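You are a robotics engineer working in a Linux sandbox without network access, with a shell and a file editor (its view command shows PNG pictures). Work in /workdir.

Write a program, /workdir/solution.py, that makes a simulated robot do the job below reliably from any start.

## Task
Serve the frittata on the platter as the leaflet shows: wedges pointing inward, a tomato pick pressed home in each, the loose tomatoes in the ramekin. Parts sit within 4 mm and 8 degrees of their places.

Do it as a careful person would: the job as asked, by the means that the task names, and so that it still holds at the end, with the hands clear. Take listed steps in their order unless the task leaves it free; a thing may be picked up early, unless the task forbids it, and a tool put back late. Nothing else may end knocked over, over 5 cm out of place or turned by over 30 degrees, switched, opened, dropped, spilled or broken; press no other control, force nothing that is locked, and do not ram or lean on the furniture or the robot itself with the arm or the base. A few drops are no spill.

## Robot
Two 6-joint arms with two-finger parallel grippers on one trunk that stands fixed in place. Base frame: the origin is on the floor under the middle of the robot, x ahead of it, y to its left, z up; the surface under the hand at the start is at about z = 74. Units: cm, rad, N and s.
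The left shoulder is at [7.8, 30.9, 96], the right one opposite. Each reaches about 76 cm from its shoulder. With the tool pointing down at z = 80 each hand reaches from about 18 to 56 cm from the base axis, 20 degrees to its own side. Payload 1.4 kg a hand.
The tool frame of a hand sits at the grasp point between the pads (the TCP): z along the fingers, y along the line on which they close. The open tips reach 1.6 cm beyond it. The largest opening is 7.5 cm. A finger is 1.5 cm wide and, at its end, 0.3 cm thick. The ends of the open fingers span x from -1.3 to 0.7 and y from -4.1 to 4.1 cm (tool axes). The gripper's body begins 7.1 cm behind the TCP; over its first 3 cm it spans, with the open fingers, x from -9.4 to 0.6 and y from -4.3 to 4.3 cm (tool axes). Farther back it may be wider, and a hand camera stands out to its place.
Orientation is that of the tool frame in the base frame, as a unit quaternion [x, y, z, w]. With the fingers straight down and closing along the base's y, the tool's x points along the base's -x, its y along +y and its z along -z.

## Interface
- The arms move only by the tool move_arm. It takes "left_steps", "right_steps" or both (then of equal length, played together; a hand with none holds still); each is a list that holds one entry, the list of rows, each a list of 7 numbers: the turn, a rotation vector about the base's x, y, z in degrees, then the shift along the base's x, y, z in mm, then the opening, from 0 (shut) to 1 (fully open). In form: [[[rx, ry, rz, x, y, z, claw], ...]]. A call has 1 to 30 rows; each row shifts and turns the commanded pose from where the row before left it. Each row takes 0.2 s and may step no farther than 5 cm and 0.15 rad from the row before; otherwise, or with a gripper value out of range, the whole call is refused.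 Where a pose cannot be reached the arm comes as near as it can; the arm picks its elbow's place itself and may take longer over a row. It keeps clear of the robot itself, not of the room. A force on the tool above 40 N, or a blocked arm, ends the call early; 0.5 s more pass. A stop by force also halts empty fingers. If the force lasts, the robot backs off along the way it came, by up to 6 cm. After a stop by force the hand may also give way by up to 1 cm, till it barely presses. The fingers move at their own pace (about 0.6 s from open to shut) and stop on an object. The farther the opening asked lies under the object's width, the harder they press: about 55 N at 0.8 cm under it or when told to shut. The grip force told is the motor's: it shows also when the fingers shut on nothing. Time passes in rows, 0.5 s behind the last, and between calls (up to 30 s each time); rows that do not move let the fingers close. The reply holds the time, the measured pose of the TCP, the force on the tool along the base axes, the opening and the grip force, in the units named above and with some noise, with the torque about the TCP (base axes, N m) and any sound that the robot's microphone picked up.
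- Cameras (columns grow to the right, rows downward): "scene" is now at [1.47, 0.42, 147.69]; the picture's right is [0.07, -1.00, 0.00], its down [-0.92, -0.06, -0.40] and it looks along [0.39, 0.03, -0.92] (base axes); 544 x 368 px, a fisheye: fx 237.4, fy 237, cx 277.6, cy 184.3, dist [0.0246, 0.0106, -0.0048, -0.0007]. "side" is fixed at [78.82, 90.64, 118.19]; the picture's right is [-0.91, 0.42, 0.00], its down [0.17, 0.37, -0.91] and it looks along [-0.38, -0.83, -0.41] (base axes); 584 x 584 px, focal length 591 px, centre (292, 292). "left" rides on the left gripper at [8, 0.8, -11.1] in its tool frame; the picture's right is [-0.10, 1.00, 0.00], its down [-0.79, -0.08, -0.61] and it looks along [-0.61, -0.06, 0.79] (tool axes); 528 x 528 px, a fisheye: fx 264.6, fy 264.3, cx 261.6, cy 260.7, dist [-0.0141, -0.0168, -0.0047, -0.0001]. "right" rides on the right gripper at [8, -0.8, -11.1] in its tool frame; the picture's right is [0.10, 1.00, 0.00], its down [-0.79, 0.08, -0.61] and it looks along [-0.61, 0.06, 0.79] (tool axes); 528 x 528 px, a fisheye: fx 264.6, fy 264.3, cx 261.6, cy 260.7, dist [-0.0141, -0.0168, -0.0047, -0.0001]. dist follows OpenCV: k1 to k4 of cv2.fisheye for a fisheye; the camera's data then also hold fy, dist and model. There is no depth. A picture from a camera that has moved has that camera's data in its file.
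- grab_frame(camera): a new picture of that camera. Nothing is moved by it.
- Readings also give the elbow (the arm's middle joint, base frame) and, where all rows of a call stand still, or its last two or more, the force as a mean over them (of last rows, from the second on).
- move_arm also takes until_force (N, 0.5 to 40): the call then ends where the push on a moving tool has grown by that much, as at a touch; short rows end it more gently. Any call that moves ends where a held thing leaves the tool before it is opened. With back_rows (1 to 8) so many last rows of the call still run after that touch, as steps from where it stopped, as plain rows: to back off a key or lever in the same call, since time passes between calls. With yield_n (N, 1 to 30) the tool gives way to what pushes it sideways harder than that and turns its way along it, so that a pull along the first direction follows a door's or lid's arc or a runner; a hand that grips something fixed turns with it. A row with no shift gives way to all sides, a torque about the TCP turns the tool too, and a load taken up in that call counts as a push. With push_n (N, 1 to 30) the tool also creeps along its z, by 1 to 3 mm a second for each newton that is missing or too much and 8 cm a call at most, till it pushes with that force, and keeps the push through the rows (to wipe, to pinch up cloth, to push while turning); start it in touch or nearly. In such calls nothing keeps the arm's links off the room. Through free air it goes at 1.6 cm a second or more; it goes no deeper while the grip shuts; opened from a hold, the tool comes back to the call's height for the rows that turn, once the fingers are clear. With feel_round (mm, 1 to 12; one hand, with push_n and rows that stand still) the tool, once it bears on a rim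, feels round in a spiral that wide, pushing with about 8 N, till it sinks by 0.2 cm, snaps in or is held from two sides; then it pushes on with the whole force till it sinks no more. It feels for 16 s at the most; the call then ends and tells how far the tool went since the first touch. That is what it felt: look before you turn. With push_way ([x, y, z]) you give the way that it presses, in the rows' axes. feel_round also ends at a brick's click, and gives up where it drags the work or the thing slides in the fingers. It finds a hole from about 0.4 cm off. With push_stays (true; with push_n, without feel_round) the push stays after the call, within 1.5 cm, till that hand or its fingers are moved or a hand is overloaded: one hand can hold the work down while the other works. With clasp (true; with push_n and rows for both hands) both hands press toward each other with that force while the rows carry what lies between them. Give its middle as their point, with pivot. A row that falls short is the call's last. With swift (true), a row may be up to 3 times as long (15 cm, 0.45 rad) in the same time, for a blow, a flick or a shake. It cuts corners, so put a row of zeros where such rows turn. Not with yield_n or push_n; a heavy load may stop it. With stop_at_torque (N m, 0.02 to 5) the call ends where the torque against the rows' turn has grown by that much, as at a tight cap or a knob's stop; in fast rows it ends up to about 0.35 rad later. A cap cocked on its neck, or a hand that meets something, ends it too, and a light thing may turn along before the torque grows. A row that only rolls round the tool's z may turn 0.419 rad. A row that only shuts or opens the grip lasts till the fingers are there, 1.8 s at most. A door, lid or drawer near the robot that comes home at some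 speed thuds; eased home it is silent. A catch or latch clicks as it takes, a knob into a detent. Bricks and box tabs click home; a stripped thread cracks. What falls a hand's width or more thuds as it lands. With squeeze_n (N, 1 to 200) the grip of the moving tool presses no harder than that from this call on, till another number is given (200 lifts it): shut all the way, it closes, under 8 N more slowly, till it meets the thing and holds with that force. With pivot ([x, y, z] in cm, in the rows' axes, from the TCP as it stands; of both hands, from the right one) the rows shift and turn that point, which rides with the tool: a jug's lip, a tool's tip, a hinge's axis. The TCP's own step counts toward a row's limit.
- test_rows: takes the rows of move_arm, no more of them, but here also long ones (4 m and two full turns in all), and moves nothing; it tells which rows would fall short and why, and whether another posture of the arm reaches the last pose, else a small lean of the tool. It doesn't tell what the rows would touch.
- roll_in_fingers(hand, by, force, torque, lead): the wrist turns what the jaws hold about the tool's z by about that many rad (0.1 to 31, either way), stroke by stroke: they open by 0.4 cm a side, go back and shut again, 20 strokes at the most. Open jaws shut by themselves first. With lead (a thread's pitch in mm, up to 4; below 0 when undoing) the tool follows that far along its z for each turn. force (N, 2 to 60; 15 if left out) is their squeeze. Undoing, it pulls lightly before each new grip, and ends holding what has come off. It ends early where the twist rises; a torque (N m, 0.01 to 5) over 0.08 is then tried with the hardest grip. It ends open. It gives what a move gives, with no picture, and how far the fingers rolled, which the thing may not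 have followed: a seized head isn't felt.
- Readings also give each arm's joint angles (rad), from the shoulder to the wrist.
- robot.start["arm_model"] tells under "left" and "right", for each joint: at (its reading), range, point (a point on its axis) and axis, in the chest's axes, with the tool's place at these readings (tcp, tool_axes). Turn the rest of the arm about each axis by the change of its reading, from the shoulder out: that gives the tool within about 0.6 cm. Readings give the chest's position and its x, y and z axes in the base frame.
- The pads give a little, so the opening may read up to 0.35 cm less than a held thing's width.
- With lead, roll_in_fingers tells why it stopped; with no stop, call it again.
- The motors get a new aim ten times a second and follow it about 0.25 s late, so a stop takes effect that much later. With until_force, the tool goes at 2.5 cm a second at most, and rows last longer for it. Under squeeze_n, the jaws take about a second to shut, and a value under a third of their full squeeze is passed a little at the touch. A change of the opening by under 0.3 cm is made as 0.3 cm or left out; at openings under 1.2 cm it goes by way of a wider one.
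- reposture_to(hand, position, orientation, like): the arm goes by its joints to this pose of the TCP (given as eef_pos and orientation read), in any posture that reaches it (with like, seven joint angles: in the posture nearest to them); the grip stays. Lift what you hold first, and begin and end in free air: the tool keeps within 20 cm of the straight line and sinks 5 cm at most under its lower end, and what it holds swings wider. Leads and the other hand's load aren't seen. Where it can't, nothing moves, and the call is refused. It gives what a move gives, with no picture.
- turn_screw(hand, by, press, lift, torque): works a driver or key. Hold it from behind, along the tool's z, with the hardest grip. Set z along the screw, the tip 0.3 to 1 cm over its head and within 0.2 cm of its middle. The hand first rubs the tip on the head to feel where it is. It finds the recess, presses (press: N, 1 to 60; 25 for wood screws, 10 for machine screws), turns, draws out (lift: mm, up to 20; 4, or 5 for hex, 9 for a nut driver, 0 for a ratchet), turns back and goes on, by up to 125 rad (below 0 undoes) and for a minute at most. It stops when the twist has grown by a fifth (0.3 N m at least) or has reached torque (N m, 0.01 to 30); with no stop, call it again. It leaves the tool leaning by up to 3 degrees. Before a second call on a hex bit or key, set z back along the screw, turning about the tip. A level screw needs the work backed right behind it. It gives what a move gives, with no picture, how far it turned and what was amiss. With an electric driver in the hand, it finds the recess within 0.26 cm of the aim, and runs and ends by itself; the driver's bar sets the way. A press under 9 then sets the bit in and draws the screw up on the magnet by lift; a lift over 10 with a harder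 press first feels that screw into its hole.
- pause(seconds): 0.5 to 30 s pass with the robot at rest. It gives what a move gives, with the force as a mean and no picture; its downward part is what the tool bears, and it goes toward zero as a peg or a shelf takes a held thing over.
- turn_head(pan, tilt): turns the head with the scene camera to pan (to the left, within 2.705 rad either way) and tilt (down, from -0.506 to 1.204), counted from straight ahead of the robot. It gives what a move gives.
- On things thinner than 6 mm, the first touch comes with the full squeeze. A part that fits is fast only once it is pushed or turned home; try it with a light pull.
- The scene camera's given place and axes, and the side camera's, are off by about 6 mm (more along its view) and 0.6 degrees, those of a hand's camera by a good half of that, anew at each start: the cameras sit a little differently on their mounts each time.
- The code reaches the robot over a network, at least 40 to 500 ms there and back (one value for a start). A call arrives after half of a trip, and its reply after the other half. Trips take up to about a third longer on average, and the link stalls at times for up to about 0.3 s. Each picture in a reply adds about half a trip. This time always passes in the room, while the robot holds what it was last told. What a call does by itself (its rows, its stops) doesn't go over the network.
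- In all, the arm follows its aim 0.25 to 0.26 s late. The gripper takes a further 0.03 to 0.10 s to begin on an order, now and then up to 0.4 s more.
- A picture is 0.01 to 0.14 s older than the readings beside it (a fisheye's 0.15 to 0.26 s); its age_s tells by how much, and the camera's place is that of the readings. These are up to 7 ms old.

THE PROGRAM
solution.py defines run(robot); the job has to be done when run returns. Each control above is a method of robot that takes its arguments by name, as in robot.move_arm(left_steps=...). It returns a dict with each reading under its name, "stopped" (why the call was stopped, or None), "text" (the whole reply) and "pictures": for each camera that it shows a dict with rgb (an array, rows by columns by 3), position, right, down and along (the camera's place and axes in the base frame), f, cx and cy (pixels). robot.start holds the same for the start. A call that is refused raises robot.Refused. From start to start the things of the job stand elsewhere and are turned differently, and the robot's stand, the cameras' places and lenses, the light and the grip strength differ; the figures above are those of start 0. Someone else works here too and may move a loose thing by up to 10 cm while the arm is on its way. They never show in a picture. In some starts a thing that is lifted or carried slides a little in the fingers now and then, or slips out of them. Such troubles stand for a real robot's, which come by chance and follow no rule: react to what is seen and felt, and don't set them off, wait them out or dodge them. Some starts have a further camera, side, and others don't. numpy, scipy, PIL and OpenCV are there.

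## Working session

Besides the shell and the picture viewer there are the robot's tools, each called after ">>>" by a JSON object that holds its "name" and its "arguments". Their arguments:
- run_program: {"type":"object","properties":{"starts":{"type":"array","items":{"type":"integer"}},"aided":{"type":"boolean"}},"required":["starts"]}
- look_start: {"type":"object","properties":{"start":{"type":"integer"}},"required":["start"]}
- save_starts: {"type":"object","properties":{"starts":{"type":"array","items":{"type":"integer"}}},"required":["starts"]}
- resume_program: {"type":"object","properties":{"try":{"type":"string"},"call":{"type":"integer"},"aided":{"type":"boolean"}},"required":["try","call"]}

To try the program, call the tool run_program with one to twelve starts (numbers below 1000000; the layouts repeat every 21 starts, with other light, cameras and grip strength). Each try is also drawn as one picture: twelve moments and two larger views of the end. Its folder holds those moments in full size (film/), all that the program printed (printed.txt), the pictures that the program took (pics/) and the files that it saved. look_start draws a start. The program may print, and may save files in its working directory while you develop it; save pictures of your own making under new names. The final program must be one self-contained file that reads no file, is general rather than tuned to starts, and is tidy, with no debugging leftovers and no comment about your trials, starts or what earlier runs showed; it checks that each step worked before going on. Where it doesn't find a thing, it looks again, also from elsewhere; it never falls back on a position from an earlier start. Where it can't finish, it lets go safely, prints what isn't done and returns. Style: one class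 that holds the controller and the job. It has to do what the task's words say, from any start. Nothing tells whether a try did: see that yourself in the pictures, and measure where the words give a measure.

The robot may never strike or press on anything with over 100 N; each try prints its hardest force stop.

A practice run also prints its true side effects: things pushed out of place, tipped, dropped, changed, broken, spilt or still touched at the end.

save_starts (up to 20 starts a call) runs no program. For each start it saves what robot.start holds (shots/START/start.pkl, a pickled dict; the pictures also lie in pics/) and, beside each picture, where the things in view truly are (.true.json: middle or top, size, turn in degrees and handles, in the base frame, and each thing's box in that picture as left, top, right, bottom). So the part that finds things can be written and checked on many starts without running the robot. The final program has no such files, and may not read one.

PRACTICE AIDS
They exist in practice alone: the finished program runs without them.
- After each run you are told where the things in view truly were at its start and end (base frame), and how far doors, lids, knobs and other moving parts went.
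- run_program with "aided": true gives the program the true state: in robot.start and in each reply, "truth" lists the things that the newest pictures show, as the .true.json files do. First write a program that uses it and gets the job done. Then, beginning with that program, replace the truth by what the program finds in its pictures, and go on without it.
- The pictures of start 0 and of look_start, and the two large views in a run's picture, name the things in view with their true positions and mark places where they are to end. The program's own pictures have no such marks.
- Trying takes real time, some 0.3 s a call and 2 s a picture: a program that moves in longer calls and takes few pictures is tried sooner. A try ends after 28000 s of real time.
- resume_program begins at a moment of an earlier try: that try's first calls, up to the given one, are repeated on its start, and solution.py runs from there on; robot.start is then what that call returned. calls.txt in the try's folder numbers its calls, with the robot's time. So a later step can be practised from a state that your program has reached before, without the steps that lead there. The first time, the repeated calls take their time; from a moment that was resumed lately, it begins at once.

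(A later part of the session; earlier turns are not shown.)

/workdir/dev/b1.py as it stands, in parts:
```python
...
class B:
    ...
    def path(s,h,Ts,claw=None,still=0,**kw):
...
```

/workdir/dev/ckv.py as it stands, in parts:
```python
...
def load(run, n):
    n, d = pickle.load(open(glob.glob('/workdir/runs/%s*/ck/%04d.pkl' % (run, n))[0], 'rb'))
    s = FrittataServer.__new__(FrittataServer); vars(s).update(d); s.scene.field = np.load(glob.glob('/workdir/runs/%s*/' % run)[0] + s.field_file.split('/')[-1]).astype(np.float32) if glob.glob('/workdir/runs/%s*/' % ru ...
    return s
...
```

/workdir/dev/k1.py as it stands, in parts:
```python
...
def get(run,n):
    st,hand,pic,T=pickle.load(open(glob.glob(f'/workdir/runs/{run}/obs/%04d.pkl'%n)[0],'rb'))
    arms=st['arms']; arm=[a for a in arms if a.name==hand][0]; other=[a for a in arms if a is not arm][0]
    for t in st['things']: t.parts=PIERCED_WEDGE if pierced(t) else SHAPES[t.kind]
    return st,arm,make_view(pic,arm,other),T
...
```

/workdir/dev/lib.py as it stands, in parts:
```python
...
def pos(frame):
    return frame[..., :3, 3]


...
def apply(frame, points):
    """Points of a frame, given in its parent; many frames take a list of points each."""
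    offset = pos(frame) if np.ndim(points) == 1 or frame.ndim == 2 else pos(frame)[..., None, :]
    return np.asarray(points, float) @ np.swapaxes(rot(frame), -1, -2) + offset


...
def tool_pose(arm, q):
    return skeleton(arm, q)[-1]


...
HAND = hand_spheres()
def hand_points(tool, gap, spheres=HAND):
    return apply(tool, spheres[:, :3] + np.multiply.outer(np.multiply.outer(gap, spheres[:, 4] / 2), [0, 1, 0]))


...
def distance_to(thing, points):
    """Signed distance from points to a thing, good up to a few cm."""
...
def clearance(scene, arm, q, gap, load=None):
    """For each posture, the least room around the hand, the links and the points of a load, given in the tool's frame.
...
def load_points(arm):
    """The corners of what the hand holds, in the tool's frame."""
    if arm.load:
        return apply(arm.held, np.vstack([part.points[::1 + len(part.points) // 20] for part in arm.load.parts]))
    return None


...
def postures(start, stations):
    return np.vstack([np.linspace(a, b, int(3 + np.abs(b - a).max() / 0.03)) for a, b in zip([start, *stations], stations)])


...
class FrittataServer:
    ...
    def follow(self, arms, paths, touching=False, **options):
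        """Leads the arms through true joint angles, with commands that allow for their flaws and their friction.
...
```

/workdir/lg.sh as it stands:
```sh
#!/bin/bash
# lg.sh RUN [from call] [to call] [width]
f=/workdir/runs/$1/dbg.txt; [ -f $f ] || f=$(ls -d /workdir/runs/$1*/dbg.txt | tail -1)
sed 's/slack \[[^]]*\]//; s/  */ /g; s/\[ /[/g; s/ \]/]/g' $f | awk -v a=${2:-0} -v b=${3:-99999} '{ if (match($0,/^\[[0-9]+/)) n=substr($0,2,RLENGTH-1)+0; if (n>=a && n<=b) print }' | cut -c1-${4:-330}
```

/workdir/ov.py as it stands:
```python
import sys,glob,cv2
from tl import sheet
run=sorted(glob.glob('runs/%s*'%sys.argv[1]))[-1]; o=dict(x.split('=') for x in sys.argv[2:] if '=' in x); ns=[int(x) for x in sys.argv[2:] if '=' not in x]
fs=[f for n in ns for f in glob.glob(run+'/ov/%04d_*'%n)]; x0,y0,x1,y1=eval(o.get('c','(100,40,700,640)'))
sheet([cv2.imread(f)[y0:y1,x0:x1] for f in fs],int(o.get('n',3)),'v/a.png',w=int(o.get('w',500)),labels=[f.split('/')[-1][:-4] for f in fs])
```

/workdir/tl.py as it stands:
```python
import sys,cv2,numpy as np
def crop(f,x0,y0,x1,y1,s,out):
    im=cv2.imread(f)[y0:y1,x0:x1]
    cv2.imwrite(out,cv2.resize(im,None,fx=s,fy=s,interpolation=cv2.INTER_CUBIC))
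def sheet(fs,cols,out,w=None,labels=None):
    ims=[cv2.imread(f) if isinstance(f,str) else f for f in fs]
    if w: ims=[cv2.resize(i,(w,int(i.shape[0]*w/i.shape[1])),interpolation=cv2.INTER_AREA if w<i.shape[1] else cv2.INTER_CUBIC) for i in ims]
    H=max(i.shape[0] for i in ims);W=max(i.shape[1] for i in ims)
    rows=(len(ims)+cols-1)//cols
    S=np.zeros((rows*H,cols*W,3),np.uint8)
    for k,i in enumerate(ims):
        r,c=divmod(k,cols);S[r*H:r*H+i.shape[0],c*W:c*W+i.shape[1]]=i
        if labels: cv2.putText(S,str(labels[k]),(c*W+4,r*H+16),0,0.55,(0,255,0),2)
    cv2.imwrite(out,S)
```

```bash
cd /workdir; cp -r src src_bak11; grep -H "TR end" runs/050_*/dbg.txt | cut -c1-260; cat tk.sh; ./tk.sh 050_start14 | cut -c1-200 | head -150
```

```text
runs/050_start11/dbg.txt:[826 2044s] TR end [42.5, 6.0, 74.8] -88.0 [(0, 0.0, 0.2, 0), (1, 0.1, 0.1, 1), (2, 0.0, -0.1, 0), (3, -0.0, -0.0, 0), (4, -0.1, -0.1, -2), (5, -0.1, 0.0, 0)]
runs/050_start12/dbg.txt:[922 2469s] TR end [42.7, -2.1, 74.8] -92.0 [(0, 0.0, 0.1, -1), (1, 0.0, 0.1, 0), (2, -0.0, -0.1, -1), (3, -0.0, -0.2, 0), (4, 0.0, -0.4, 4), (5, 0.0, -0.1, 0)]
runs/050_start14/dbg.txt:[843 2257s] TR end [42.5, -3.2, 74.8] -90.0 [(0, -0.0, 0.3, 1), (5, -0.0, 0.1, -1)]
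runs/050_start19/dbg.txt:[1001 2848s] TR end [43.8, 6.6, 74.8] -86.0 [(0, 0.0, 0.3, 0), (1, -0.0, 0.2, 0), (2, 0.0, -0.0, 0), (3, -0.1, 0.1, 2), (4, -0.2, 0.1, 1), (5, 0.0, 0.3, 1)]
runs/050_start3/dbg.txt:[923 2258s] TR end [42.8, -8.7, 74.8] -89.0 [(0, 0.1, 0.1, -1), (1, 0.1, -0.1, 0), (2, -0.0, -0.0, 0), (3, -0.0, -0.3, -1), (4, -0.4, -0.2, -3), (5, -0.0, -0.0, 0)]
runs/050_start4/dbg.txt:[1395 3288s] TR end [42.5, -7.7, 74.8] -90.0 [(0, 0.2, 0.7, 3), (1, 0.3, 0.0, -1), (2, 0.2, 0.1, 0), (3, -0.3, 0.0, 2), (4, -0.6, 0.1, 5), (5, -0.3, 0.7, 3)]
runs/050_start5/dbg.txt:[1267 3323s] TR end [42.5, 1.1, 74.8] -89.0 [(0, 0.0, 0.0, 0), (1, -0.2, 0.0, 0), (2, -0.1, -0.2, 0), (3, -0.1, -0.2, -1), (4, -0.2, -0.2, 0), (5, 0.0, 0.1, -1)]
runs/050_start6/dbg.txt:[925 2229s] TR end [43.2, -2.9, 74.8] -89.0 [(0, 0.0, -0.2, -2), (1, -0.1, 0.0, 0), (2, -0.1, 0.1, 1), (3, -0.0, -0.1, 2), (4, 0.1, -0.2, 0), (5, -0.1, -0.2, 0)]
runs/050_start7/dbg.txt:[1433 3346s] TR end [43.2, 0.6, 74.8] -93.0 [(0, 0.0, 0.1, 0), (1, -0.1, 0.1, 0), (2, 0.2, -0.1, -2), (3, 0.3, -0.1, 1), (4, -0.4, -0.2, -2), (5, -0.1, -0.1, 0)]
#!/bin/bash
# tk.sh RUN: compact story of a run
/workdir/lg.sh $1 | grep "TAKE\|fingers\|PRINT\|TEXT\|SHOVE\|INSPECT\|SEEK\|SURVEY\|LAY_ASIDE\|SLIDE" | python3 -c "
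import sys,re
out=''
for l in sys.stdin:
    n=re.match(r'\[(\d+)',l); n=n[1] if n else ''
    if 'TAKE' in l:
        m=re.search(r'TAKE (.)\w+ (\w+) \[(\S+) (\S+) (\S+)\] gap \S+ cost (\S+)',l); out+='\n%s %s %s (%.0f,%.0f,%.1f) c%s'%(n,m[1],m[2],*map(float,m.groups()[2:5]),m[6]); k=0
    elif 'fingers' in l:
        m=re.search(r'\((\S+), (\S+)\)',l)
        if float(m[2])>0.45 or len(re.findall(r'200',l)): out+=' %s/%s'%m.groups() if float(m[2])>0.45 else ' o'
    elif 'INSPECT' in l:
        m=re.search(r'INSPECT (\w+).*m(\S+)/\d+ local \[(\S+) (\S+) (\S+)\] (\S+)',l); out+=' I(%s %s %s %s)'%m.groups()[2:] if m[1]=='wedge' and abs(float(m[3]))<3 else ' I'
    elif 'PRINT' in l: out+=' !%s:%s'%(n,l.split('PRINT')[1].replace('trying again: ','').replace('; the commanded pose is now the measured one','').strip()[:60])
    elif 'TEXT' in l: out+=' '+(l.split('heard:')[1].strip() if 'heard' in l else 'T')
    else: out+=' '+l.split()[-1]
print(out)"
 SURVEY
48 r tomato (37,-18,75.2) c1.5 2.33/1.3 LAY_ASIDE SLIDE_PLATTER 0.6/29.0
84 r ramekin (66,-27,74.0) c0.0 0.39/58.0 0.42/25.2 I
106 r tomato (28,-25,75.2) c0.0 2.34/1.8
126 r tomato (26,-39,75.2) c0.0 2.29/2.3
146 r tomato (59,-40,75.2) c0.0 2.33/2.0
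163 r tomato (37,-24,75.2) c1.5 2.28/3.3
180 l wedge (40,19,75.7) c1.3 5.04/3.0 4.81/13.1 o I(0.07 0.12 -0.02 -1)
205 l wedge (53,26,76.5) c1.2 5.05/2.1 4.81/12.6 I(0.03 -0.02 -0. -0)
231 l wedge (50,37,76.5) c1.1 5.05/2.3 4.81/12.5 I(0.03 0.21 -0.01 0)
255 l wedge (61,43,75.3) c2.1 !266:the grip on the wedge failed SEEK
272 l wedge (61,44,75.3) c3.5 5.05/2.2 4.9/8.6 T !289:a pose was out of reach LAY_ASIDE !305:the wedge is not where it was SEEK
313 l wedge (34,53,75.3) c2.3 5.0/3.7 4.87/9.3 I(-0. 0. -0.01 0) !337:the wedge is not where it was SEEK SURVEY
399 r wedge (43,-13,76.1) c3.8 5.03/3.0 4.88/9.1 T !409:stopped in row 6 (right hand): the held thing left the tool SEEK SURVEY
468 l wedge (43,-14,76.5) c6.2 5.0/3.7 4.88/9.3 T !478:stopped in row 8 (left hand): the held thing left the tool SEEK SURVEY
539 r ramekin (39,-7,75.4) c0.0 0.46/3.5 0.41/24.3 I
565 r tomato (26,-16,75.2) c0.0 2.34/1.8 !582:no tomato can be reached SEEK SURVEY
641 l wedge (34,-7,76.1) c3.0 5.04/2.9 4.81/13.5 LAY_ASIDE !661:no tomato can be reached SEEK SURVEY !722:no tomato can be reached SEEK SURVEY !782:no tomato can be reached SEEK SURVEY !842:no tomato 
```

View /workdir/runs/050_start14/film.png

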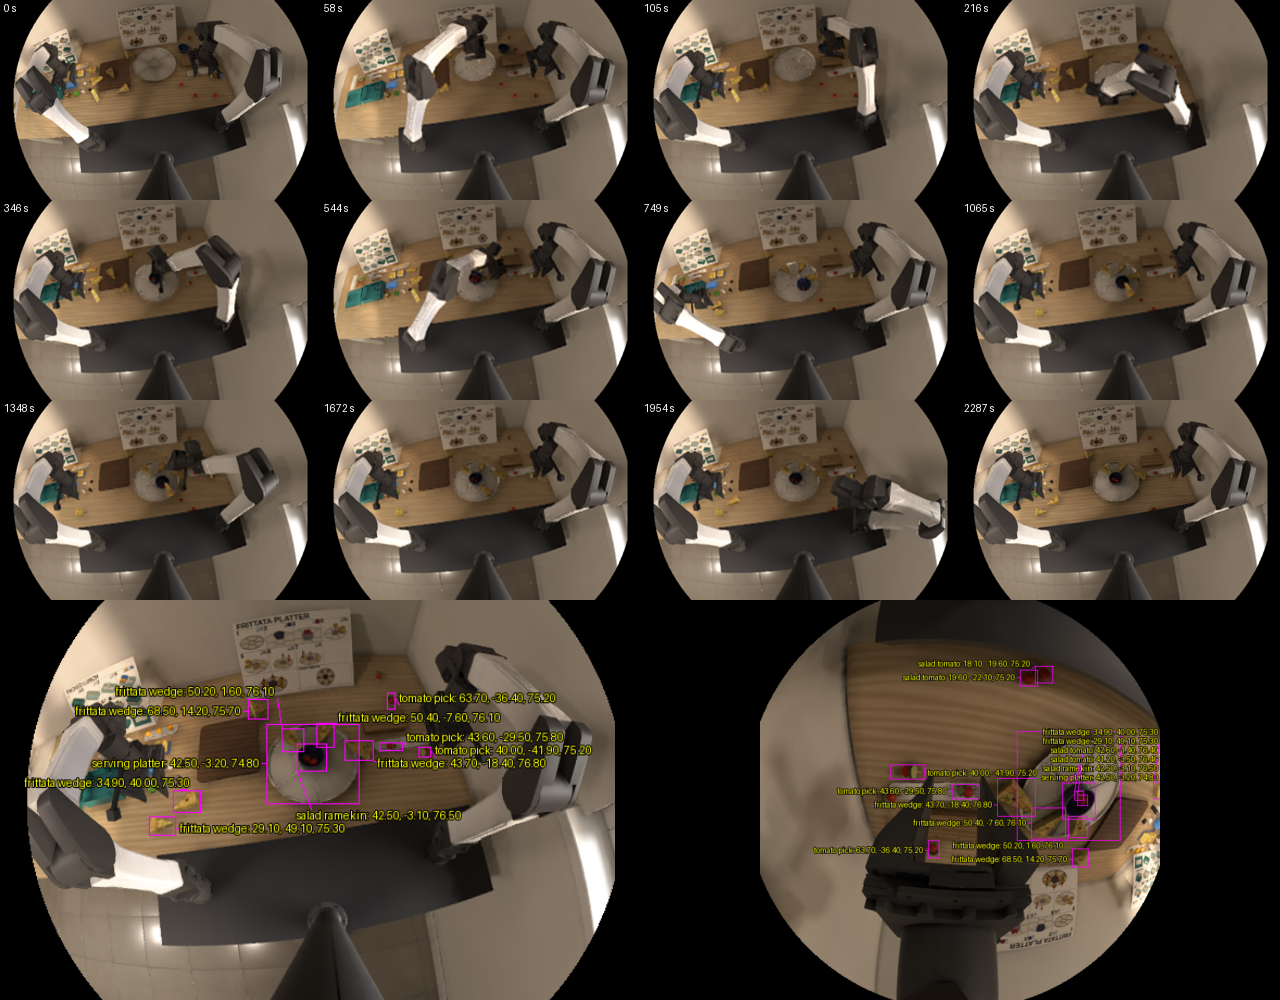

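```bash
cd /workdir; ./lg.sh 050_start14 305 480 260 | grep -v "settle\|PARK" | head -90
```

```text
[305 732s] obs l | wedge [31. 52. 75.3] -77.8 d[0. 0. 0. 0. 0. 0.] m0.16/94 true [32.9, 52.7, 75.3] -70.0/0
[305 732s] PRINT trying again: the wedge is not where it was
[305 732s] STEP 13 {'ramekin': 1, 'tomato': 4, 'wedge': 3, 'pick': 0} 0 real 806
[305 732s] RECOVER
[306 735s] SEEK
[313 750s] TAKE left wedge [33.91 53.14 75.3] gap 6.4 cost 2.3 ybt [-60. 0. 23.] at [4.03 -0. 0.3] 
[315 760s] obs l | wedge [33.85 53.04 75.3] -59.9 d[-0.01 0. -0.32 -0.06 -0.1 0.] m0.72/100 true [33.8, 53.0, 75.3] -60.0/0
[319 769s] fingers 4.96 (5.0, 3.7)
[321 771s] fingers 0.00 14 (4.87, 9.3)
[322 771s] obs l | wedge [33.83 53.15 75.29] -60.3 d[0.01 0.01 -0.47 -0.02 0.1 -0.01] m0.93/89 true [33.8, 53.0, 75.3] -61.0/0
[323 774s] SET_DOWN
[323 774s] release [34.87 -7.58 76.1] -149.5 gap 6.7 cost 1.9
[326 785s] obs l | platter [42.2 -3.81 74.01] 0.5 d[0. 0. 0. -0.5 -0.84 0.01] m0.86/44 true [42.5, -3.2, 74.8] -90.0/0 | HELD [4.13 0.01 -0.32] at [33.28 -8.52 80.5] d[0.18 -0.6 0.12 0. 0. 0.03] m0.88/88 b22 true [33.3, -8.2, 80.2] -150.0/1
[326 785s] release [34.37 -8.42 76.11] -149.5 gap 6.7 cost 0.9
[328 788s] obs l | platter [42.2 -3.81 74.01] 0.5 d[0. 0. 0. 0. 0. 0.] m0.92/39 true [42.5, -3.2, 74.8] -90.0/0 | HELD [4.13 0.01 -0.32] at [33.55 -8.69 77.54] d[0. 0. 0. 0. 0. 0.] m0.11/88 b22 true [33.5, -9.4, 80.0] -164.0/39
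[332 798s] fingers 6.67 (6.64, 0.2)
[337 809s] INSPECT wedge d [0. 0. 0. 0. 0. 0.] m0.32/195 local [-0. 0. -0.01] 0 platter [42.2 -3.81 74.01] 0.5 elev [74, 55]
[337 809s] PRINT trying again: the wedge is not where it was
[337 809s] STEP 14 {'ramekin': 1, 'tomato': 4, 'wedge': 3, 'pick': 0} 0 real 871
[337 809s] RECOVER
[337 809s] SEEK
[349 846s] SURVEY
[399 972s] TAKE right wedge [42.58 -12.56 76.07] gap 6.4 cost 3.8 ybt [89. 0. 42.] at [3.38 0. 0.3] I
[401 1008s] obs r | wedge [42.58 -12.56 76.07] -91.1 d[0. 0. 0. 0. 0. 0.] m0.78/77 true [42.5, -12.6, 76.1] -91.0/0
[405 1018s] fingers 5.00 (5.03, 3.0)
[407 1020s] fingers 0.00 14 (4.88, 9.1)
[408 1020s] obs r | wedge [42.5 -12.56 76.11] -90.6 d[-0.14 -0.03 0.48 -0.08 0. 0.03] m0.72/39 true [42.5, -12.6, 76.1] -91.0/0
 TEXT 409 stopped in row 6 (right hand): the held thing left the tool; the commanded pose is now the measured one
[409 1023s] PRINT trying again: stopped in row 6 (right hand): the held thing left the tool; the commanded pose is now the measured one
[409 1023s] STEP 15 {'ramekin': 0, 'tomato': 0, 'wedge': 2, 'pick': 0} 0 real 1140
[409 1023s] RECOVER
[409 1023s] SEEK
[419 1052s] SURVEY
[468 1177s] TAKE left wedge [42.78 -13.76 76.52] gap 7.3 cost 6.2 ybt [-93. 1. 39.] at [4.28 0. -0.1] 
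[470 1214s] obs l | wedge [42.79 -13.55 76.5] -92.6 d[-2.94 0.72 0.3 0.01 0.21 -0.01] m0.70/100 true [42.7, -13.8, 76.5] -93.0/6
[474 1223s] fingers 4.96 (5.0, 3.7)
[476 1225s] fingers 0.00 14 (4.88, 9.3)
[477 1225s] obs l | wedge [42.84 -13.6 76.61] -92.5 d[0.39 0.91 -0.09 0.05 -0.05 0.11] m0.64/81 true [42.7, -13.8, 76.6] -93.0/6
 TEXT 478 stopped in row 8 (left hand): the held thing left the tool; the commanded pose is now the measured one
[478 1229s] PRINT trying again: stopped in row 8 (left hand): the held thing left the tool; the commanded pose is now the measured one
[478 1229s] STEP 16 {'ramekin': 0, 'tomato': 0, 'wedge': 2, 'pick': 0} 0 real 1356
[478 1229s] RECOVER
[478 1229s] SEEK
```

```bash
cd /workdir; ls runs/050_start14/ov | sed -n 1,200p | tr '\n' ' ' | cut -c1-1500; echo; cd dev; cat > tt.py <<'E'
import pickle,sys,glob,os
sys.path.insert(0,'.')
import lib, __main__
for k in dir(lib):
    if not k.startswith('__'): setattr(__main__,k,getattr(lib,k))
run=sys.argv[1]; a,b=int(sys.argv[2]),int(sys.argv[3]); kinds=sys.argv[4:]
for f in sorted(glob.glob('../runs/%s/obs/*.pkl'%run)+glob.glob('../runs/%s/ins/*.pkl'%run)+glob.glob('../runs/%s/two/*.pkl'%run),key=lambda f:os.path.basename(f)):
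    n=int(os.path.basename(f)[:4])
    if a<=n<=b:
        T=pickle.load(open(f,'rb'))[-1]
        print(n,' '.join('%s%s/%.0f'%(u['name'].split()[-1][:2],u['centre'],u['tilt']) for u in T if u['name'].split()[-1] in kinds).replace(', ',','))
E
python tt.py 050_start14 225 340 ramekin tomato platter
```

```text
0050_r.jpg 0054_r.jpg 0057_r.jpg 0063_r.jpg 0065_r.jpg 0084_r.jpg 0086_r.jpg 0092_r.jpg 0095_r.jpg 0097_r.jpg 0106_i0.jpg 0106_i1.jpg 0108_r.jpg 0114_r.jpg 0117_r.jpg 0119_r.jpg 0126_r.jpg 0129_r.jpg 0134_r.jpg 0137_r.jpg 0139_r.jpg 0146_r.jpg 0148_r.jpg 0153_r.jpg 0156_r.jpg 0158_r.jpg 0163_r.jpg 0165_r.jpg 0169_r.jpg 0172_r.jpg 0174_r.jpg 0180_r.jpg 0183_l.jpg 0189_l.jpg 0193_l.jpg 0195_l.jpg 0205_i0.jpg 0205_i1.jpg 0207_l.jpg 0217_l.jpg 0220_l.jpg 0222_l.jpg 0231_i0.jpg 0231_i1.jpg 0235_l.jpg 0242_l.jpg 0245_l.jpg 0247_l.jpg 0255_i0.jpg 0255_i1.jpg 0258_l.jpg 0275_l.jpg 0285_l.jpg 0288_l.jpg 0293_l.jpg 0295_l.jpg 0305_l.jpg 0315_l.jpg 0322_l.jpg 0326_l.jpg 0328_l.jpg 0337_i0.jpg 0337_i1.jpg 0401_r.jpg 0408_r.jpg 0470_l.jpg 0477_l.jpg 0541_r.jpg 0548_r.jpg 0551_r.jpg 0553_r.jpg 0565_i0.jpg 0565_i1.jpg 0568_r.jpg 0572_r.jpg 0575_r.jpg 0577_r.jpg 0582_r.jpg 0644_l.jpg 0651_l.jpg 0654_l.jpg 0661_l.jpg 

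231 pl[42.7,-3.1,74.8]/0 ra[42.7,-3.1,76.5]/0 to[41.2,-3.7,76.4]/12 to[44.5,-3.0,76.4]/25 to[42.7,-1.2,76.4]/23 to[43.0,-5.3,76.4]/11
235 pl[42.7,-3.1,74.8]/0 ra[42.7,-3.1,76.5]/0 to[41.2,-3.7,76.4]/12 to[44.5,-3.0,76.4]/25 to[42.7,-1.2,76.4]/23 to[43.0,-5.3,76.4]/11
242 pl[42.7,-3.1,74.8]/0 ra[42.7,-3.1,76.5]/0 to[41.2,-3.7,76.4]/12 to[44.5,-3.0,76.4]/25 to[42.7,-1.2,76.4]/23 to[43.0,-5.3,76.4]/11
245 pl[42.7,-3.1,74.8]/0 ra[42.7,-3.1,76.5]/0 to[41.2,-3.7,76.4]/12 to[44.5,-3.0,76.4]/25 to[42.7,-1.2,76.4]/23 to[43.0,-5.3,76.4]/11
247 pl[42.7,-3.1,74.8]/0 ra[42.7,-3.1,76.5]/0 to[41.2,-3.7,76.4]/12 to[44.5,-3.0,76.4]/25 to[42.7,-1.2,76.4]/23 to[43.0,-5.3,76.4]/11
255 pl[42.7,-3.1,74.8]/0 ra[42.7,-3.1,76.5]/0 to[41.2,-3.7,76.4]/12 to[44.5,-3.0,76.4]/25 to[42.7,-1.2,76.4]/23 to[43.0,-5.3,76.4]/11
258 pl[42.7,-3.1,74.8]/0 ra[42.7,-3.1,76.5]/0 to[41.2,-3.7,76.4]/12 to[44.5,-3.0,76.4]/25 to[42.7,-1.2,76.4]/23 to[43.0,-5.3,76.4]/11
275 pl[42.7,-3.1,74.8]/0 ra[42.7,-3.1,76.5]/0 to[41.2,-3.7,76.4]/12 to[44.5,-3.0,76.4]/25 to[42.7,-1.2,76.4]/23 to[43.0,-5.3,76.4]/11
285 pl[42.7,-3.1,74.8]/0 ra[42.7,-3.1,76.5]/0 to[41.2,-3.7,76.4]/12 to[44.5,-3.0,76.4]/25 to[42.7,-1.2,76.4]/23 to[43.0,-5.3,76.4]/11
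288 pl[42.5,-3.2,74.8]/0 ra[32.3,-10.7,79.2]/97 to[18.1,-19.6,75.2]/125 to[31.8,-11.6,76.5]/163 to[26.4,-15.7,75.2]/53 to[19.6,-22.1,75.2]/152
293 pl[42.5,-3.2,74.8]/0 ra[37.1,-7.2,76.9]/7 to[18.1,-19.6,75.2]/125 to[34.8,-7.5,76.5]/90 to[26.4,-15.7,75.2]/53 to[19.6,-22.1,75.2]/152
295 pl[42.5,-3.2,74.8]/0 ra[37.1,-7.2,76.9]/7 to[18.1,-19.6,75.2]/125 to[34.8,-7.5,76.5]/90 to[26.4,-15.7,75.2]/53 to[19.6,-22.1,75.2]/152
305 pl[42.5,-3.2,74.8]/0 ra[37.1,-7.2,76.9]/7 to[18.1,-19.6,75.2]/125 to[34.8,-7.5,76.5]/90 to[26.4,-15.7,75.2]/53 to[19.6,-22.1,75.2]/152
315 pl[42.5,-3.2,74.8]/0 ra[37.1,-7.2,76.9]/7 to[18.1,-19.6,75.2]/125 to[34.8,-7.5,76.5]/90 to[26.4,-15.7,75.2]/53 to[19.6,-22.1,75.2]/152
322 pl[42.5,-3.2,74.8]/0 ra[37.1,-7.2,76.9]/7 to[18.1,-19.6,75.2]/125 to[34.8,-7.5,76.5]/90 to[26.4,-15.7,75.2]/53 to[19.6,-22.1,75.2]/152
326 pl[42.5,-3.2,74.8]/0 ra[37.1,-7.2,76.9]/7 to[18.1,-19.6,75.2]/125 to[34.8,-7.5,76.5]/90 to[26.4,-15.7,75.2]/53 to[19.6,-22.1,75.2]/152
328 pl[42.5,-3.2,74.8]/0 ra[37.1,-7.1,76.9]/7 to[18.1,-19.6,75.2]/125 to[34.8,-7.5,76.5]/90 to[26.4,-15.7,75.2]/53 to[19.6,-22.1,75.2]/152
337 pl[42.5,-3.2,74.8]/0 ra[38.7,-6.9,77.1]/2 to[18.1,-19.6,75.2]/125 to[36.5,-7.1,76.9]/92 to[26.4,-15.7,75.2]/53 to[19.6,-22.1,75.2]/152
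```

```bash
cd /workdir; ./lg.sh 050_start14 255 306 330 | head -70; grep -n "" runs/050_start14/calls.txt | sed -n 283,292p | cut -c1-200; python ov.py 050_start14 275 285 288 293
```

```text
[255 612s] INSPECT wedge d [-0.01 0.01 -0. -0.02 0.13 -0.01] m0.88/189 local [0.03 0.21 -0.01] 0 platter [42.7 -2.97 74.] 0.5 elev [71, 52]
[255 612s] STEP 10 {'ramekin': 1, 'tomato': 4, 'wedge': 2, 'pick': 0} 0 real 702
[255 612s] TAKE left wedge [60.99 43.41 75.29] gap 6.4 cost 2.1 ybt [-97. 0. -15.] at [3.15 -0. -0.1] 
[258 623s] obs l | wedge [61.12 43.53 75.3] -97.3 d[-0.03 0.01 0.05 0.13 0.12 0.01] m0.90/94 true [61.0, 43.3, 75.3] -97.0/0
[260 629s] settle l 2 [-0.26 -0.05 -0.9]
[264 640s] settle l 4 [-1.17 -0.02 -1.97]
[265 640s] fingers 6.41 (6.31, 0.0)
[266 643s] PRINT trying again: the grip on the wedge failed
[266 643s] STEP 11 {'ramekin': 1, 'tomato': 4, 'wedge': 3, 'pick': 0} 0 real 723
[266 643s] RECOVER
[266 643s] SEEK
[272 654s] TAKE left wedge [60.92 43.53 75.3] gap 6.4 cost 3.5 ybt [-97. 0. -15.] at [3.15 -0. -0.1] 
[275 666s] obs l | wedge [61.05 43.65 75.3] -97.2 d[-0. -0. 0.14 0.13 0.12 0.] m0.93/100 true [61.0, 43.4, 75.3] -98.0/0
[277 671s] settle l 2 [0.27 0.11 0.]
[281 682s] settle l 4 [0.14 0.02 0.23]
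[282 683s] fingers 5.03 (5.05, 2.2)
[284 684s] fingers 0.00 14 (4.9, 8.6)
[285 684s] obs l | wedge [60.91 43.67 75.29] -98.2 d[0.02 -0. -0.97 -0.14 0.02 -0.01] m0.95/88 true [60.9, 43.5, 75.3] -99.0/0
[286 687s] SET_DOWN
[286 687s] release [34.87 -7.58 76.1] -149.5 gap 6.1 cost 1.9
[286 687s] PARK
[288 694s] obs l | platter [42.7 -2.97 74.] 0.5 d[0. 0. 0. 0. 0. 0.] m0.91/87 true [42.5, -3.2, 74.8] -90.0/0 | HELD [3.37 0.29 1.61] at [36.77 -8.01 84.84] d[-0.94 0.4 3.41 0.11 0.24 0.05] m0.97/90 b-15 true [36.6, -8.2, 84.6] -153.0/6
[288 694s] release [34.87 -7.58 76.1] -149.5 gap 6.0 cost 1.0
[288 694s] PARK
 TEXT 289 left hand out of reach, approached as far as the arm can: row 3 (row 3: the arm would meet the robot's body; short by 0.6 cm and 0.017 rad)
[289 696s] PRINT trying again: a pose was out of reach
[289 696s] STEP 12 {'ramekin': 1, 'tomato': 4, 'wedge': 3, 'pick': 0} 0 real 767
[289 696s] RECOVER
[290 699s] LAY_ASIDE
[290 699s] SET_DOWN
[290 699s] release [31. 52. 75.27] -77.8 gap 6.6 cost 1.6
[293 707s] obs l | HELD [3.43 0.3 1.64] at [30.94 50.44 76.95] d[-0.12 0.03 0.96 0.06 0. 0.03] m0.87/89 b-15 true [30.8, 50.2, 76.8] -81.0/7
[293 707s] release [31. 52. 75.27] -77.8 gap 6.6 cost 0.6
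[295 710s] obs l | HELD [3.42 0.3 1.63] at [30.07 50.47 78.72] d[0.12 0.19 -0.41 -0. 0. -0.01] m0.82/90 b-15 true [30.0, 50.4, 78.5] -77.0/4
[295 710s] release [31. 52. 75.27] -77.8 gap 6.6 cost 0.6
[298 718s] settle l 2 [0.31 -0.42 -1.21]
[302 729s] settle l 3 [-0.88 -0.61 0.32]
[303 730s] fingers 6.61 (6.64, 0.3)
[305 732s] obs l | wedge [31. 52. 75.3] -77.8 d[0. 0. 0. 0. 0. 0.] m0.16/94 true [32.9, 52.7, 75.3] -70.0/0
[305 732s] PRINT trying again: the wedge is not where it was
[305 732s] STEP 13 {'ramekin': 1, 'tomato': 4, 'wedge': 3, 'pick': 0} 0 real 806
[305 732s] RECOVER
[306 735s] SEEK
283:283 683.6 s move_arm
284:284 684.4 s move_arm
285:285 684.5 s grab_frame
286:286 687.4 s move_arm
287:287 694.1 s move_arm
288:288 694.2 s grab_frame
289:289 695.7 s move_arm
290:290 698.6 s move_arm
291:291 705.6 s move_arm
292:292 707.0 s move_arm
```

View /workdir/v/a.png

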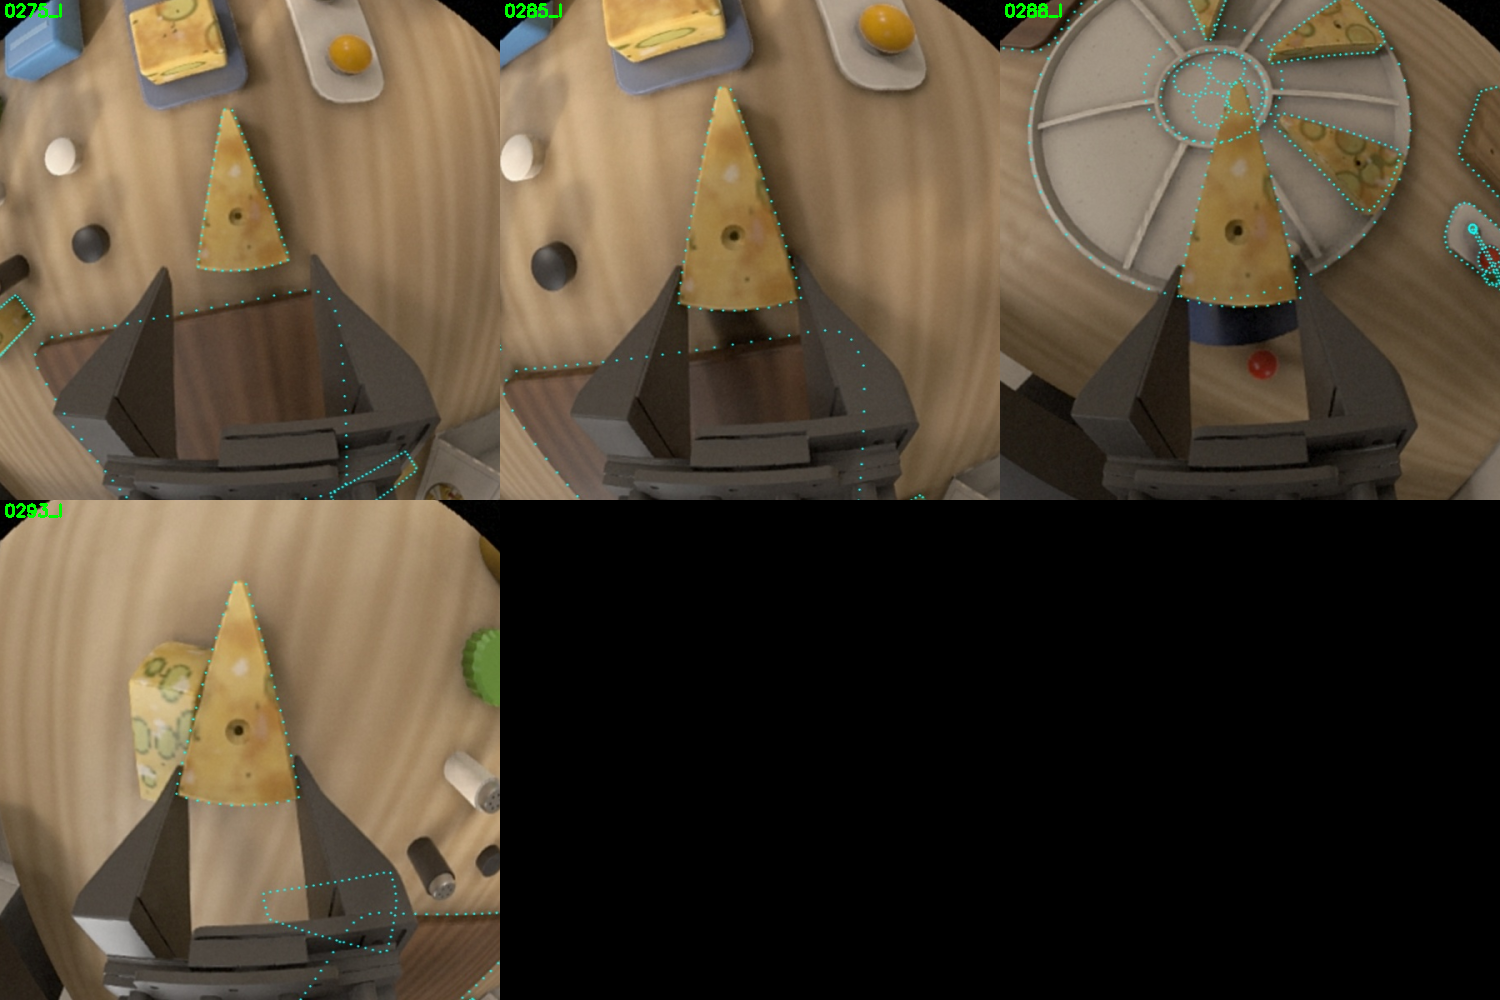

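```bash
cd /workdir/dev; cat > fo.py <<'E'
import pickle,sys
import numpy as np
np.set_printoptions(precision=3,suppress=True,linewidth=200)
run,a,b=sys.argv[1],int(sys.argv[2]),int(sys.argv[3])
f=open('../runs/%s/follow.pkl'%run,'rb')
while True:
    try: d=pickle.load(f)
    except EOFError: break
    if a<=d['n']<=b:
        print(d['n'],d['hand'],'rows',d['rows'],'F',d['F'])
        for k in ('t0','goal','t1','c1','q1'): print('   ',k,d[k])
E
python fo.py 050_start14 285 290; cat k1.py | head -40; ls ../runs/050_start14 | head -30
```

```text
285 left rows 6 F [5.0, 0.3, -0.6]
    t0 [ 0.029  1.32   0.411  1.377  0.274 -1.72 ]
    goal [ 0.004  1.257  0.358  1.5    0.274 -1.694]
    t1 [ 0.003  1.267  0.364  1.496  0.275 -1.69 ]
    c1 [-0.003  1.235  0.386  1.442  0.256 -1.676]
    q1 [-0.001  1.263  0.368  1.453  0.257 -1.671]
286 left rows 24 F [2.4, 2.1, 7.6]
    t0 [ 0.002  1.266  0.363  1.495  0.274 -1.693]
    goal [-1.218  0.978  0.87   1.358  0.268 -1.355]
    t1 [-1.206  0.926  0.847  1.377  0.368 -1.351]
    c1 [-1.227  0.97   0.876  1.313  0.25  -1.332]
    q1 [-1.209  0.924  0.851  1.334  0.351 -1.329]
288 left rows 6 F [0.4, 11.5, 12.1]
    t0 [-1.194  0.929  0.842  1.383  0.379 -1.359]
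    goal [-1.216  1.007  0.811  1.403  0.257 -1.293]
    t1 [-1.197  0.96   0.795  1.418  0.378 -1.343]
    c1 [-1.242  1.046  0.834  1.338  0.165 -1.291]
    q1 [-1.212  0.957  0.798  1.372  0.348 -1.315]
289 left rows 6 F [-0.2, 1.8, -1.1]
    t0 [-1.197  0.96   0.795  1.418  0.378 -1.343]
    goal [-1.225  0.95   0.641  1.593  0.377 -1.313]
    t1 [-1.239  0.954  0.704  1.547  0.297 -1.326]
    c1 [-1.257  0.967  0.709  1.504  0.244 -1.29 ]
    q1 [-1.253  0.951  0.707  1.502  0.267 -1.298]
290 left rows 30 F [1.5, -1.5, 5.3]
    t0 [-1.251  0.953  0.701  1.544  0.284 -1.32 ]
    goal [ 0.31   0.359  1.983  0.804  0.269 -1.578]
    t1 [ 0.355  0.402  2.027  0.726  0.187 -1.657]
    c1 [ 0.378  0.43   2.053  0.677  0.162 -1.64 ]
    q1 [ 0.356  0.403  2.032  0.683  0.17  -1.635]
from off import *
def get(run,n):
    st,hand,pic,T=pickle.load(open(glob.glob(f'/workdir/runs/{run}/obs/%04d.pkl'%n)[0],'rb'))
    arms=st['arms']; arm=[a for a in arms if a.name==hand][0]; other=[a for a in arms if a is not arm][0]
    for t in st['things']: t.parts=PIERCED_WEDGE if pierced(t) else SHAPES[t.kind]
    return st,arm,make_view(pic,arm,other),T
if __name__=='__main__':
  ims=[]
  for n in map(int,sys.argv[2:]):
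    st,arm,v,T=get(sys.argv[1],n)
    w=arm.load or st['focus'][0]
    if arm.load: w.pose=v.tool@arm.held
    tie(w,.08,.08,.15,.15); b=w.pose
    S=adjust([v],[w],(6,3,1.5),but(st['things'],w),reach=16)
    print(n,twist_to(b,w.pose)*[57,57,57,1,1,1],w.match,w.due)
    im=draw(v,[w],S,k=4); c=np.int32(project(v,apply(w.pose,[2.,0,0]))*4); ims.append(im[max(c[1]-400,0):c[1]+400,c[0]-400:c[0]+400])
  cv2.imwrite('/workdir/v/a.png',np.hstack([cv2.resize(i,(800,800)) for i in ims]))
calls.txt
ck
dbg.txt
field409.npy
field478.npy
field48.npy
field565.npy
field661.npy
field722.npy
field782.npy
field842.npy
film
film.png
follow.pkl
ins
obs
ov
pics
printed.txt
solution.py
```

```bash
cd /workdir/dev; cat off.py | head -30; cat > k13.py <<'E'
from k1 import *
st,arm,v,T=get('050_start14',288)
sc=Record(things=st['things'],field=np.load('../runs/050_start14/field48.npy').astype(np.float32),lane=None)
a=np.array([0.002,1.266,0.363,1.495,0.274,-1.693]); b=np.array([-1.218,0.978,0.87,1.358,0.268,-1.355])
P=postures(a,[b]); L=load_points(arm)
c=clearance(sc,arm,P,arm.gap,L); c0=clearance(sc,arm,P,arm.gap)
ram=[t for t in sc.things if t.kind=='ramekin'][0]
for q,x,y in zip(P,c,c0):
    t=tool_pose(arm,q); print(pos(t),'%.2f %.2f'%(x,y),'load z %.2f'%apply(t,L)[:,2].min(),'hand z %.2f'%(hand_points(t,arm.gap)[:,2]-HAND[:,3]).min(),'ram %.2f %.2f'%(distance_to(ram,apply(t,L)).min(),(distance_to(ram,hand_points(t,arm.gap))-HAND[:,3]).min()))
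print(arm.lag[24:])
E
python k13.py | tail -22
```

```text
import sys,glob,pickle,json,time,copy; sys.path.insert(0,'/workdir'); sys.path.insert(0,'/workdir/dev')
from lib import *
from tl import sheet
np.set_printoptions(precision=2,suppress=True,linewidth=200)
def load(n):
    f=sorted(glob.glob(f'/workdir/runs/01[2-5]_start{n}/log.pkl'))[-1]; D=pickle.load(open(f,'rb'))
    arms=[read_arm(D['start'],h) for h in HANDS]; views=[]; truth=[]
    for d in D['log']:
        for a,st in zip(arms,d['arms']): vars(a).update({k:st[k] for k in('seat','reading','way','gap')})
        i=HANDS.index(d['hand']); views.append(make_view(d['pic'],arms[i],arms[1-i])); truth+=d.get('truth') or []
    for f in glob.glob(f'/workdir/shots/{n}/pics/*.true.json'): truth+=json.load(open(f))['things']
    T=[]
    for t in truth:
        if not any(norm(np.array(t['centre'])-u['centre'])<1 and t['name']==u['name'] for u in T): T.append(t)
    return D,arms,views,T
def gam(rgb): return (255*(np.clip(rgb[...,::-1],0,255)/255.)**.75).astype(np.uint8)
def ortho(views,z=0,res=.15,med=True,box=(16,90,-64,70)):
    P=np.stack(np.meshgrid(np.arange(box[1],box[0],-res),np.arange(box[3],box[2],-res),[TABLE+z],indexing='ij'),-1)[:,:,0]; S=0;W=1e-9
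    for v in views:
        px,seen=in_sight(v,P); d=P-pos(v.eye); w=(seen*(-d[...,2]/norm(d)**3*1e3)**2)[...,None]; S=S+w*sample(v.rgb,px); W=W+w
    return gam(S/W)
def draw(v,things=(),sight=(),k=2,mask=True):
    im=cv2.resize(gam(v.rgb),None,fx=k,fy=k,interpolation=cv2.INTER_CUBIC)
    if mask:
        m=cv2.resize((v.depth<1e3).astype(np.uint8),im.shape[1::-1],interpolation=0); im[cv2.morphologyEx(m,cv2.MORPH_GRADIENT,np.ones((2,2)))>0]=(255,0,255)
    for part,T in parts_of(things):
        P,_=outline(part,apply(inverse(T),pos(v.eye))); cv2.polylines(im,[np.int32((project(v,apply(T,P)).clip(-2000,2000)*k-.5)*16)],True,(255,255,0),1,cv2.LINE_AA,4)
    for *_,s in sight:
        if s.view is v:
            for g,st,e in zip(s.pixels,s.strength,misses(s)[0]): cv2.circle(im,tuple(np.int32((g*k-.5)*16)),20,(0,255,0) if st>.08 and abs(e)<1.2 else (0,0,255),-1,cv2.LINE_AA,4)
[52.01  7.28 80.6 ] 1.41 2.00 load z 78.72 hand z 79.03 ram 8.80 4.76
[51.19  6.09 80.64] 1.42 1.71 load z 78.76 hand z 79.07 ram 7.39 4.64
[50.33  4.93 80.67] 1.46 1.75 load z 78.79 hand z 79.10 ram 5.99 4.03
[49.45  3.79 80.7 ] 1.49 1.78 load z 78.83 hand z 79.14 ram 4.61 3.45
[48.53  2.69 80.74] 1.52 1.81 load z 78.86 hand z 79.17 ram 3.26 3.02
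[47.59  1.62 80.77] 1.55 1.85 load z 78.89 hand z 79.20 ram 1.98 2.44
[46.61  0.59 80.8 ] 0.96 1.88 load z 78.93 hand z 79.23 ram 0.96 1.90
[45.61 -0.42 80.83] 0.81 1.28 load z 78.96 hand z 79.27 ram 0.81 1.28
[44.59 -1.39 80.86] 1.11 1.11 load z 78.99 hand z 79.30 ram 1.19 1.11
[43.53 -2.32 80.89] 1.46 1.46 load z 79.02 hand z 79.33 ram 1.83 1.46
[42.46 -3.22 80.93] 1.59 1.68 load z 79.06 hand z 79.36 ram 1.88 1.68
[41.36 -4.08 80.96] 1.35 1.46 load z 79.09 hand z 79.39 ram 1.35 1.46
[40.24 -4.9  80.99] 0.90 1.23 load z 79.12 hand z 79.42 ram 0.90 1.23
[39.11 -5.69 81.02] 1.22 1.29 load z 79.15 hand z 79.45 ram 1.22 1.29
[37.95 -6.44 81.05] 1.79 1.79 load z 79.18 hand z 79.48 ram 2.25 1.79
[36.77 -7.15 81.07] 1.83 1.92 load z 79.21 hand z 79.51 ram 3.38 2.75
[35.58 -7.82 81.1 ] 1.56 1.56 load z 79.24 hand z 79.54 ram 3.07 3.91
[34.38 -8.45 81.13] 1.34 1.34 load z 79.27 hand z 79.57 ram 1.95 5.16
[33.16 -9.05 81.16] 1.14 1.26 load z 79.30 hand z 79.60 ram 1.14 6.44
[31.93 -9.6  81.19] 0.47 0.47 load z 79.33 hand z 79.63 ram 1.31 7.73
[ 30.69 -10.11  81.22] -0.83 -0.83 load z 79.36 hand z 79.66 ram 2.26 9.03
[-22.13  -1.28 -40.28  72.63 -86.19  37.56]
```

```bash
cd /workdir/dev; python tt.py 050_start14 160 306 wedge | awk '{k=$0; sub(/^[0-9]+ /,"",k); if(k!=p) print; p=k}' | cut -c1-220; python fo.py 050_start14 255 266 | grep -v "c1\|q1"; cd ..; python ov.py 050_start14 258 275
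```

```text
163 we[38.8,37.8,75.4]/90 we[50.4,37.0,76.5]/0 we[39.4,19.0,75.7]/21 we[61.0,43.3,75.3]/0 we[52.6,26.0,76.5]/0 we[68.5,14.2,75.7]/20
189 we[38.8,37.8,75.4]/90 we[50.4,37.0,76.5]/0 we[39.4,19.1,75.7]/21 we[61.0,43.3,75.3]/0 we[52.6,26.0,76.5]/0 we[68.5,14.2,75.7]/20
193 we[38.8,37.8,75.4]/90 we[50.4,37.0,76.5]/0 we[51.8,-7.8,80.1]/1 we[61.0,43.3,75.3]/0 we[52.6,26.0,76.5]/0 we[68.5,14.2,75.7]/20
195 we[38.8,37.8,75.4]/90 we[50.4,37.0,76.5]/0 we[50.5,-7.3,76.3]/2 we[61.0,43.3,75.3]/0 we[52.6,26.0,76.5]/0 we[68.5,14.2,75.7]/20
205 we[38.8,37.8,75.4]/90 we[50.4,37.0,76.5]/0 we[50.7,-7.4,76.1]/0 we[61.0,43.3,75.3]/0 we[52.6,26.0,76.5]/0 we[68.5,14.2,75.7]/20
220 we[38.8,37.8,75.4]/90 we[50.4,37.0,76.5]/0 we[50.7,-7.4,76.1]/0 we[61.0,43.3,75.3]/0 we[43.0,-13.4,80.1]/1 we[68.5,14.2,75.7]/20
222 we[38.8,37.8,75.4]/90 we[50.4,37.0,76.5]/0 we[50.7,-7.4,76.1]/0 we[61.0,43.3,75.3]/0 we[42.5,-12.4,76.9]/1 we[68.5,14.2,75.7]/20
231 we[38.8,37.8,75.4]/90 we[50.4,37.0,76.5]/0 we[50.7,-7.4,76.1]/0 we[61.0,43.3,75.3]/0 we[42.7,-12.1,76.1]/0 we[68.5,14.2,75.7]/20
245 we[38.8,37.8,75.4]/90 we[51.6,2.0,80.4]/1 we[50.7,-7.4,76.1]/0 we[61.0,43.3,75.3]/0 we[42.7,-12.1,76.1]/0 we[68.5,14.2,75.7]/20
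247 we[38.8,37.8,75.4]/90 we[50.7,2.1,77.7]/1 we[50.7,-7.4,76.1]/0 we[61.0,43.3,75.3]/0 we[42.7,-12.1,76.1]/0 we[68.5,14.2,75.7]/20
255 we[38.8,37.8,75.4]/90 we[50.4,1.8,76.1]/0 we[50.7,-7.4,76.1]/0 we[61.0,43.3,75.3]/0 we[42.7,-12.1,76.1]/0 we[68.5,14.2,75.7]/20
275 we[38.8,37.8,75.4]/90 we[50.4,1.8,76.1]/0 we[50.7,-7.4,76.1]/0 we[61.0,43.4,75.3]/0 we[42.7,-12.1,76.1]/0 we[68.5,14.2,75.7]/20
285 we[38.8,37.8,75.4]/90 we[50.4,1.8,76.1]/0 we[50.7,-7.4,76.1]/0 we[60.9,43.5,75.3]/0 we[42.7,-12.1,76.1]/0 we[68.5,14.2,75.7]/20
288 we[38.8,37.8,75.4]/90 we[50.2,1.6,76.1]/0 we[50.4,-7.7,76.1]/0 we[36.6,-8.2,84.6]/6 we[42.5,-12.6,76.1]/0 we[68.5,14.2,75.7]/20
293 we[27.9,47.2,75.4]/90 we[50.2,1.6,76.1]/0 we[50.4,-7.7,76.1]/0 we[30.8,50.2,76.8]/7 we[42.5,-12.6,76.1]/0 we[68.5,14.2,75.7]/20
295 we[27.2,47.3,75.4]/90 we[50.2,1.6,76.1]/0 we[50.4,-7.7,76.1]/0 we[30.0,50.4,78.5]/4 we[42.5,-12.6,76.1]/0 we[68.5,14.2,75.7]/20
305 we[28.3,49.0,75.8]/32 we[50.2,1.6,76.1]/0 we[50.4,-7.7,76.1]/0 we[32.9,52.7,75.3]/0 we[42.5,-12.6,76.1]/0 we[68.5,14.2,75.7]/20
255 left rows 42 F [11.5, -0.2, -2.5]
    t0 [-0.581  0.776  1.133  1.024  0.307  1.76 ]
    goal [ 0.03   1.255  0.348  1.496  0.259 -1.735]
    t1 [ 0.031  1.281  0.351  1.51   0.25  -1.733]
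258 left rows 6 F [-10.6, -0.1, -0.7]
    t0 [ 0.031  1.295  0.32   1.53   0.248 -1.729]
    goal [ 0.032  1.291  0.391  1.417  0.259 -1.737]
    t1 [ 0.032  1.262  0.389  1.404  0.267 -1.735]
259 left rows 6 F [-2.2, -0.1, -1.7]
    t0 [ 0.032  1.262  0.389  1.404  0.267 -1.735]
    goal [ 0.032  1.291  0.391  1.417  0.259 -1.737]
    t1 [ 0.031  1.266  0.408  1.407  0.265 -1.74 ]
260 left rows 6 F [2.5, -0.6, 2.2]
    t0 [ 0.031  1.266  0.408  1.407  0.265 -1.74 ]
    goal [ 0.032  1.311  0.414  1.374  0.259 -1.737]
    t1 [ 0.031  1.272  0.421  1.37   0.264 -1.738]
261 left rows 6 F [13.8, -1.6, 2.9]
    t0 [ 0.031  1.272  0.421  1.37   0.264 -1.738]
    goal [ 0.032  1.311  0.414  1.374  0.259 -1.737]
    t1 [ 0.031  1.293  0.379  1.377  0.267 -1.739]
262 left rows 6 F [-3.1, -0.8, 0.9]
    t0 [ 0.031  1.293  0.379  1.377  0.267 -1.739]
    goal [ 0.032  1.311  0.414  1.374  0.259 -1.737]
    t1 [ 0.03   1.282  0.383  1.365  0.273 -1.739]
263 left rows 6 F [1.2, -0.4, 2.8]
    t0 [ 0.03   1.282  0.383  1.365  0.273 -1.739]
    goal [ 0.032  1.311  0.414  1.374  0.259 -1.737]
    t1 [ 0.03   1.279  0.408  1.358  0.265 -1.738]
265 left rows 6 F [-9.2, 0.2, 0.2]
    t0 [ 0.03   1.278  0.409  1.357  0.268 -1.741]
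    goal [ 0.031  1.23   0.327  1.487  0.268 -1.741]
    t1 [ 0.03   1.212  0.27   1.513  0.267 -1.74 ]
266 left rows 11 F [6.4, 0.8, -0.5]
    t0 [ 0.03   1.212  0.269  1.511  0.267 -1.743]
    goal [ 0.005  0.954  0.915  1.028  0.277 -1.509]
    t1 [ 0.002  0.945  0.901  1.022  0.289 -1.506]
```

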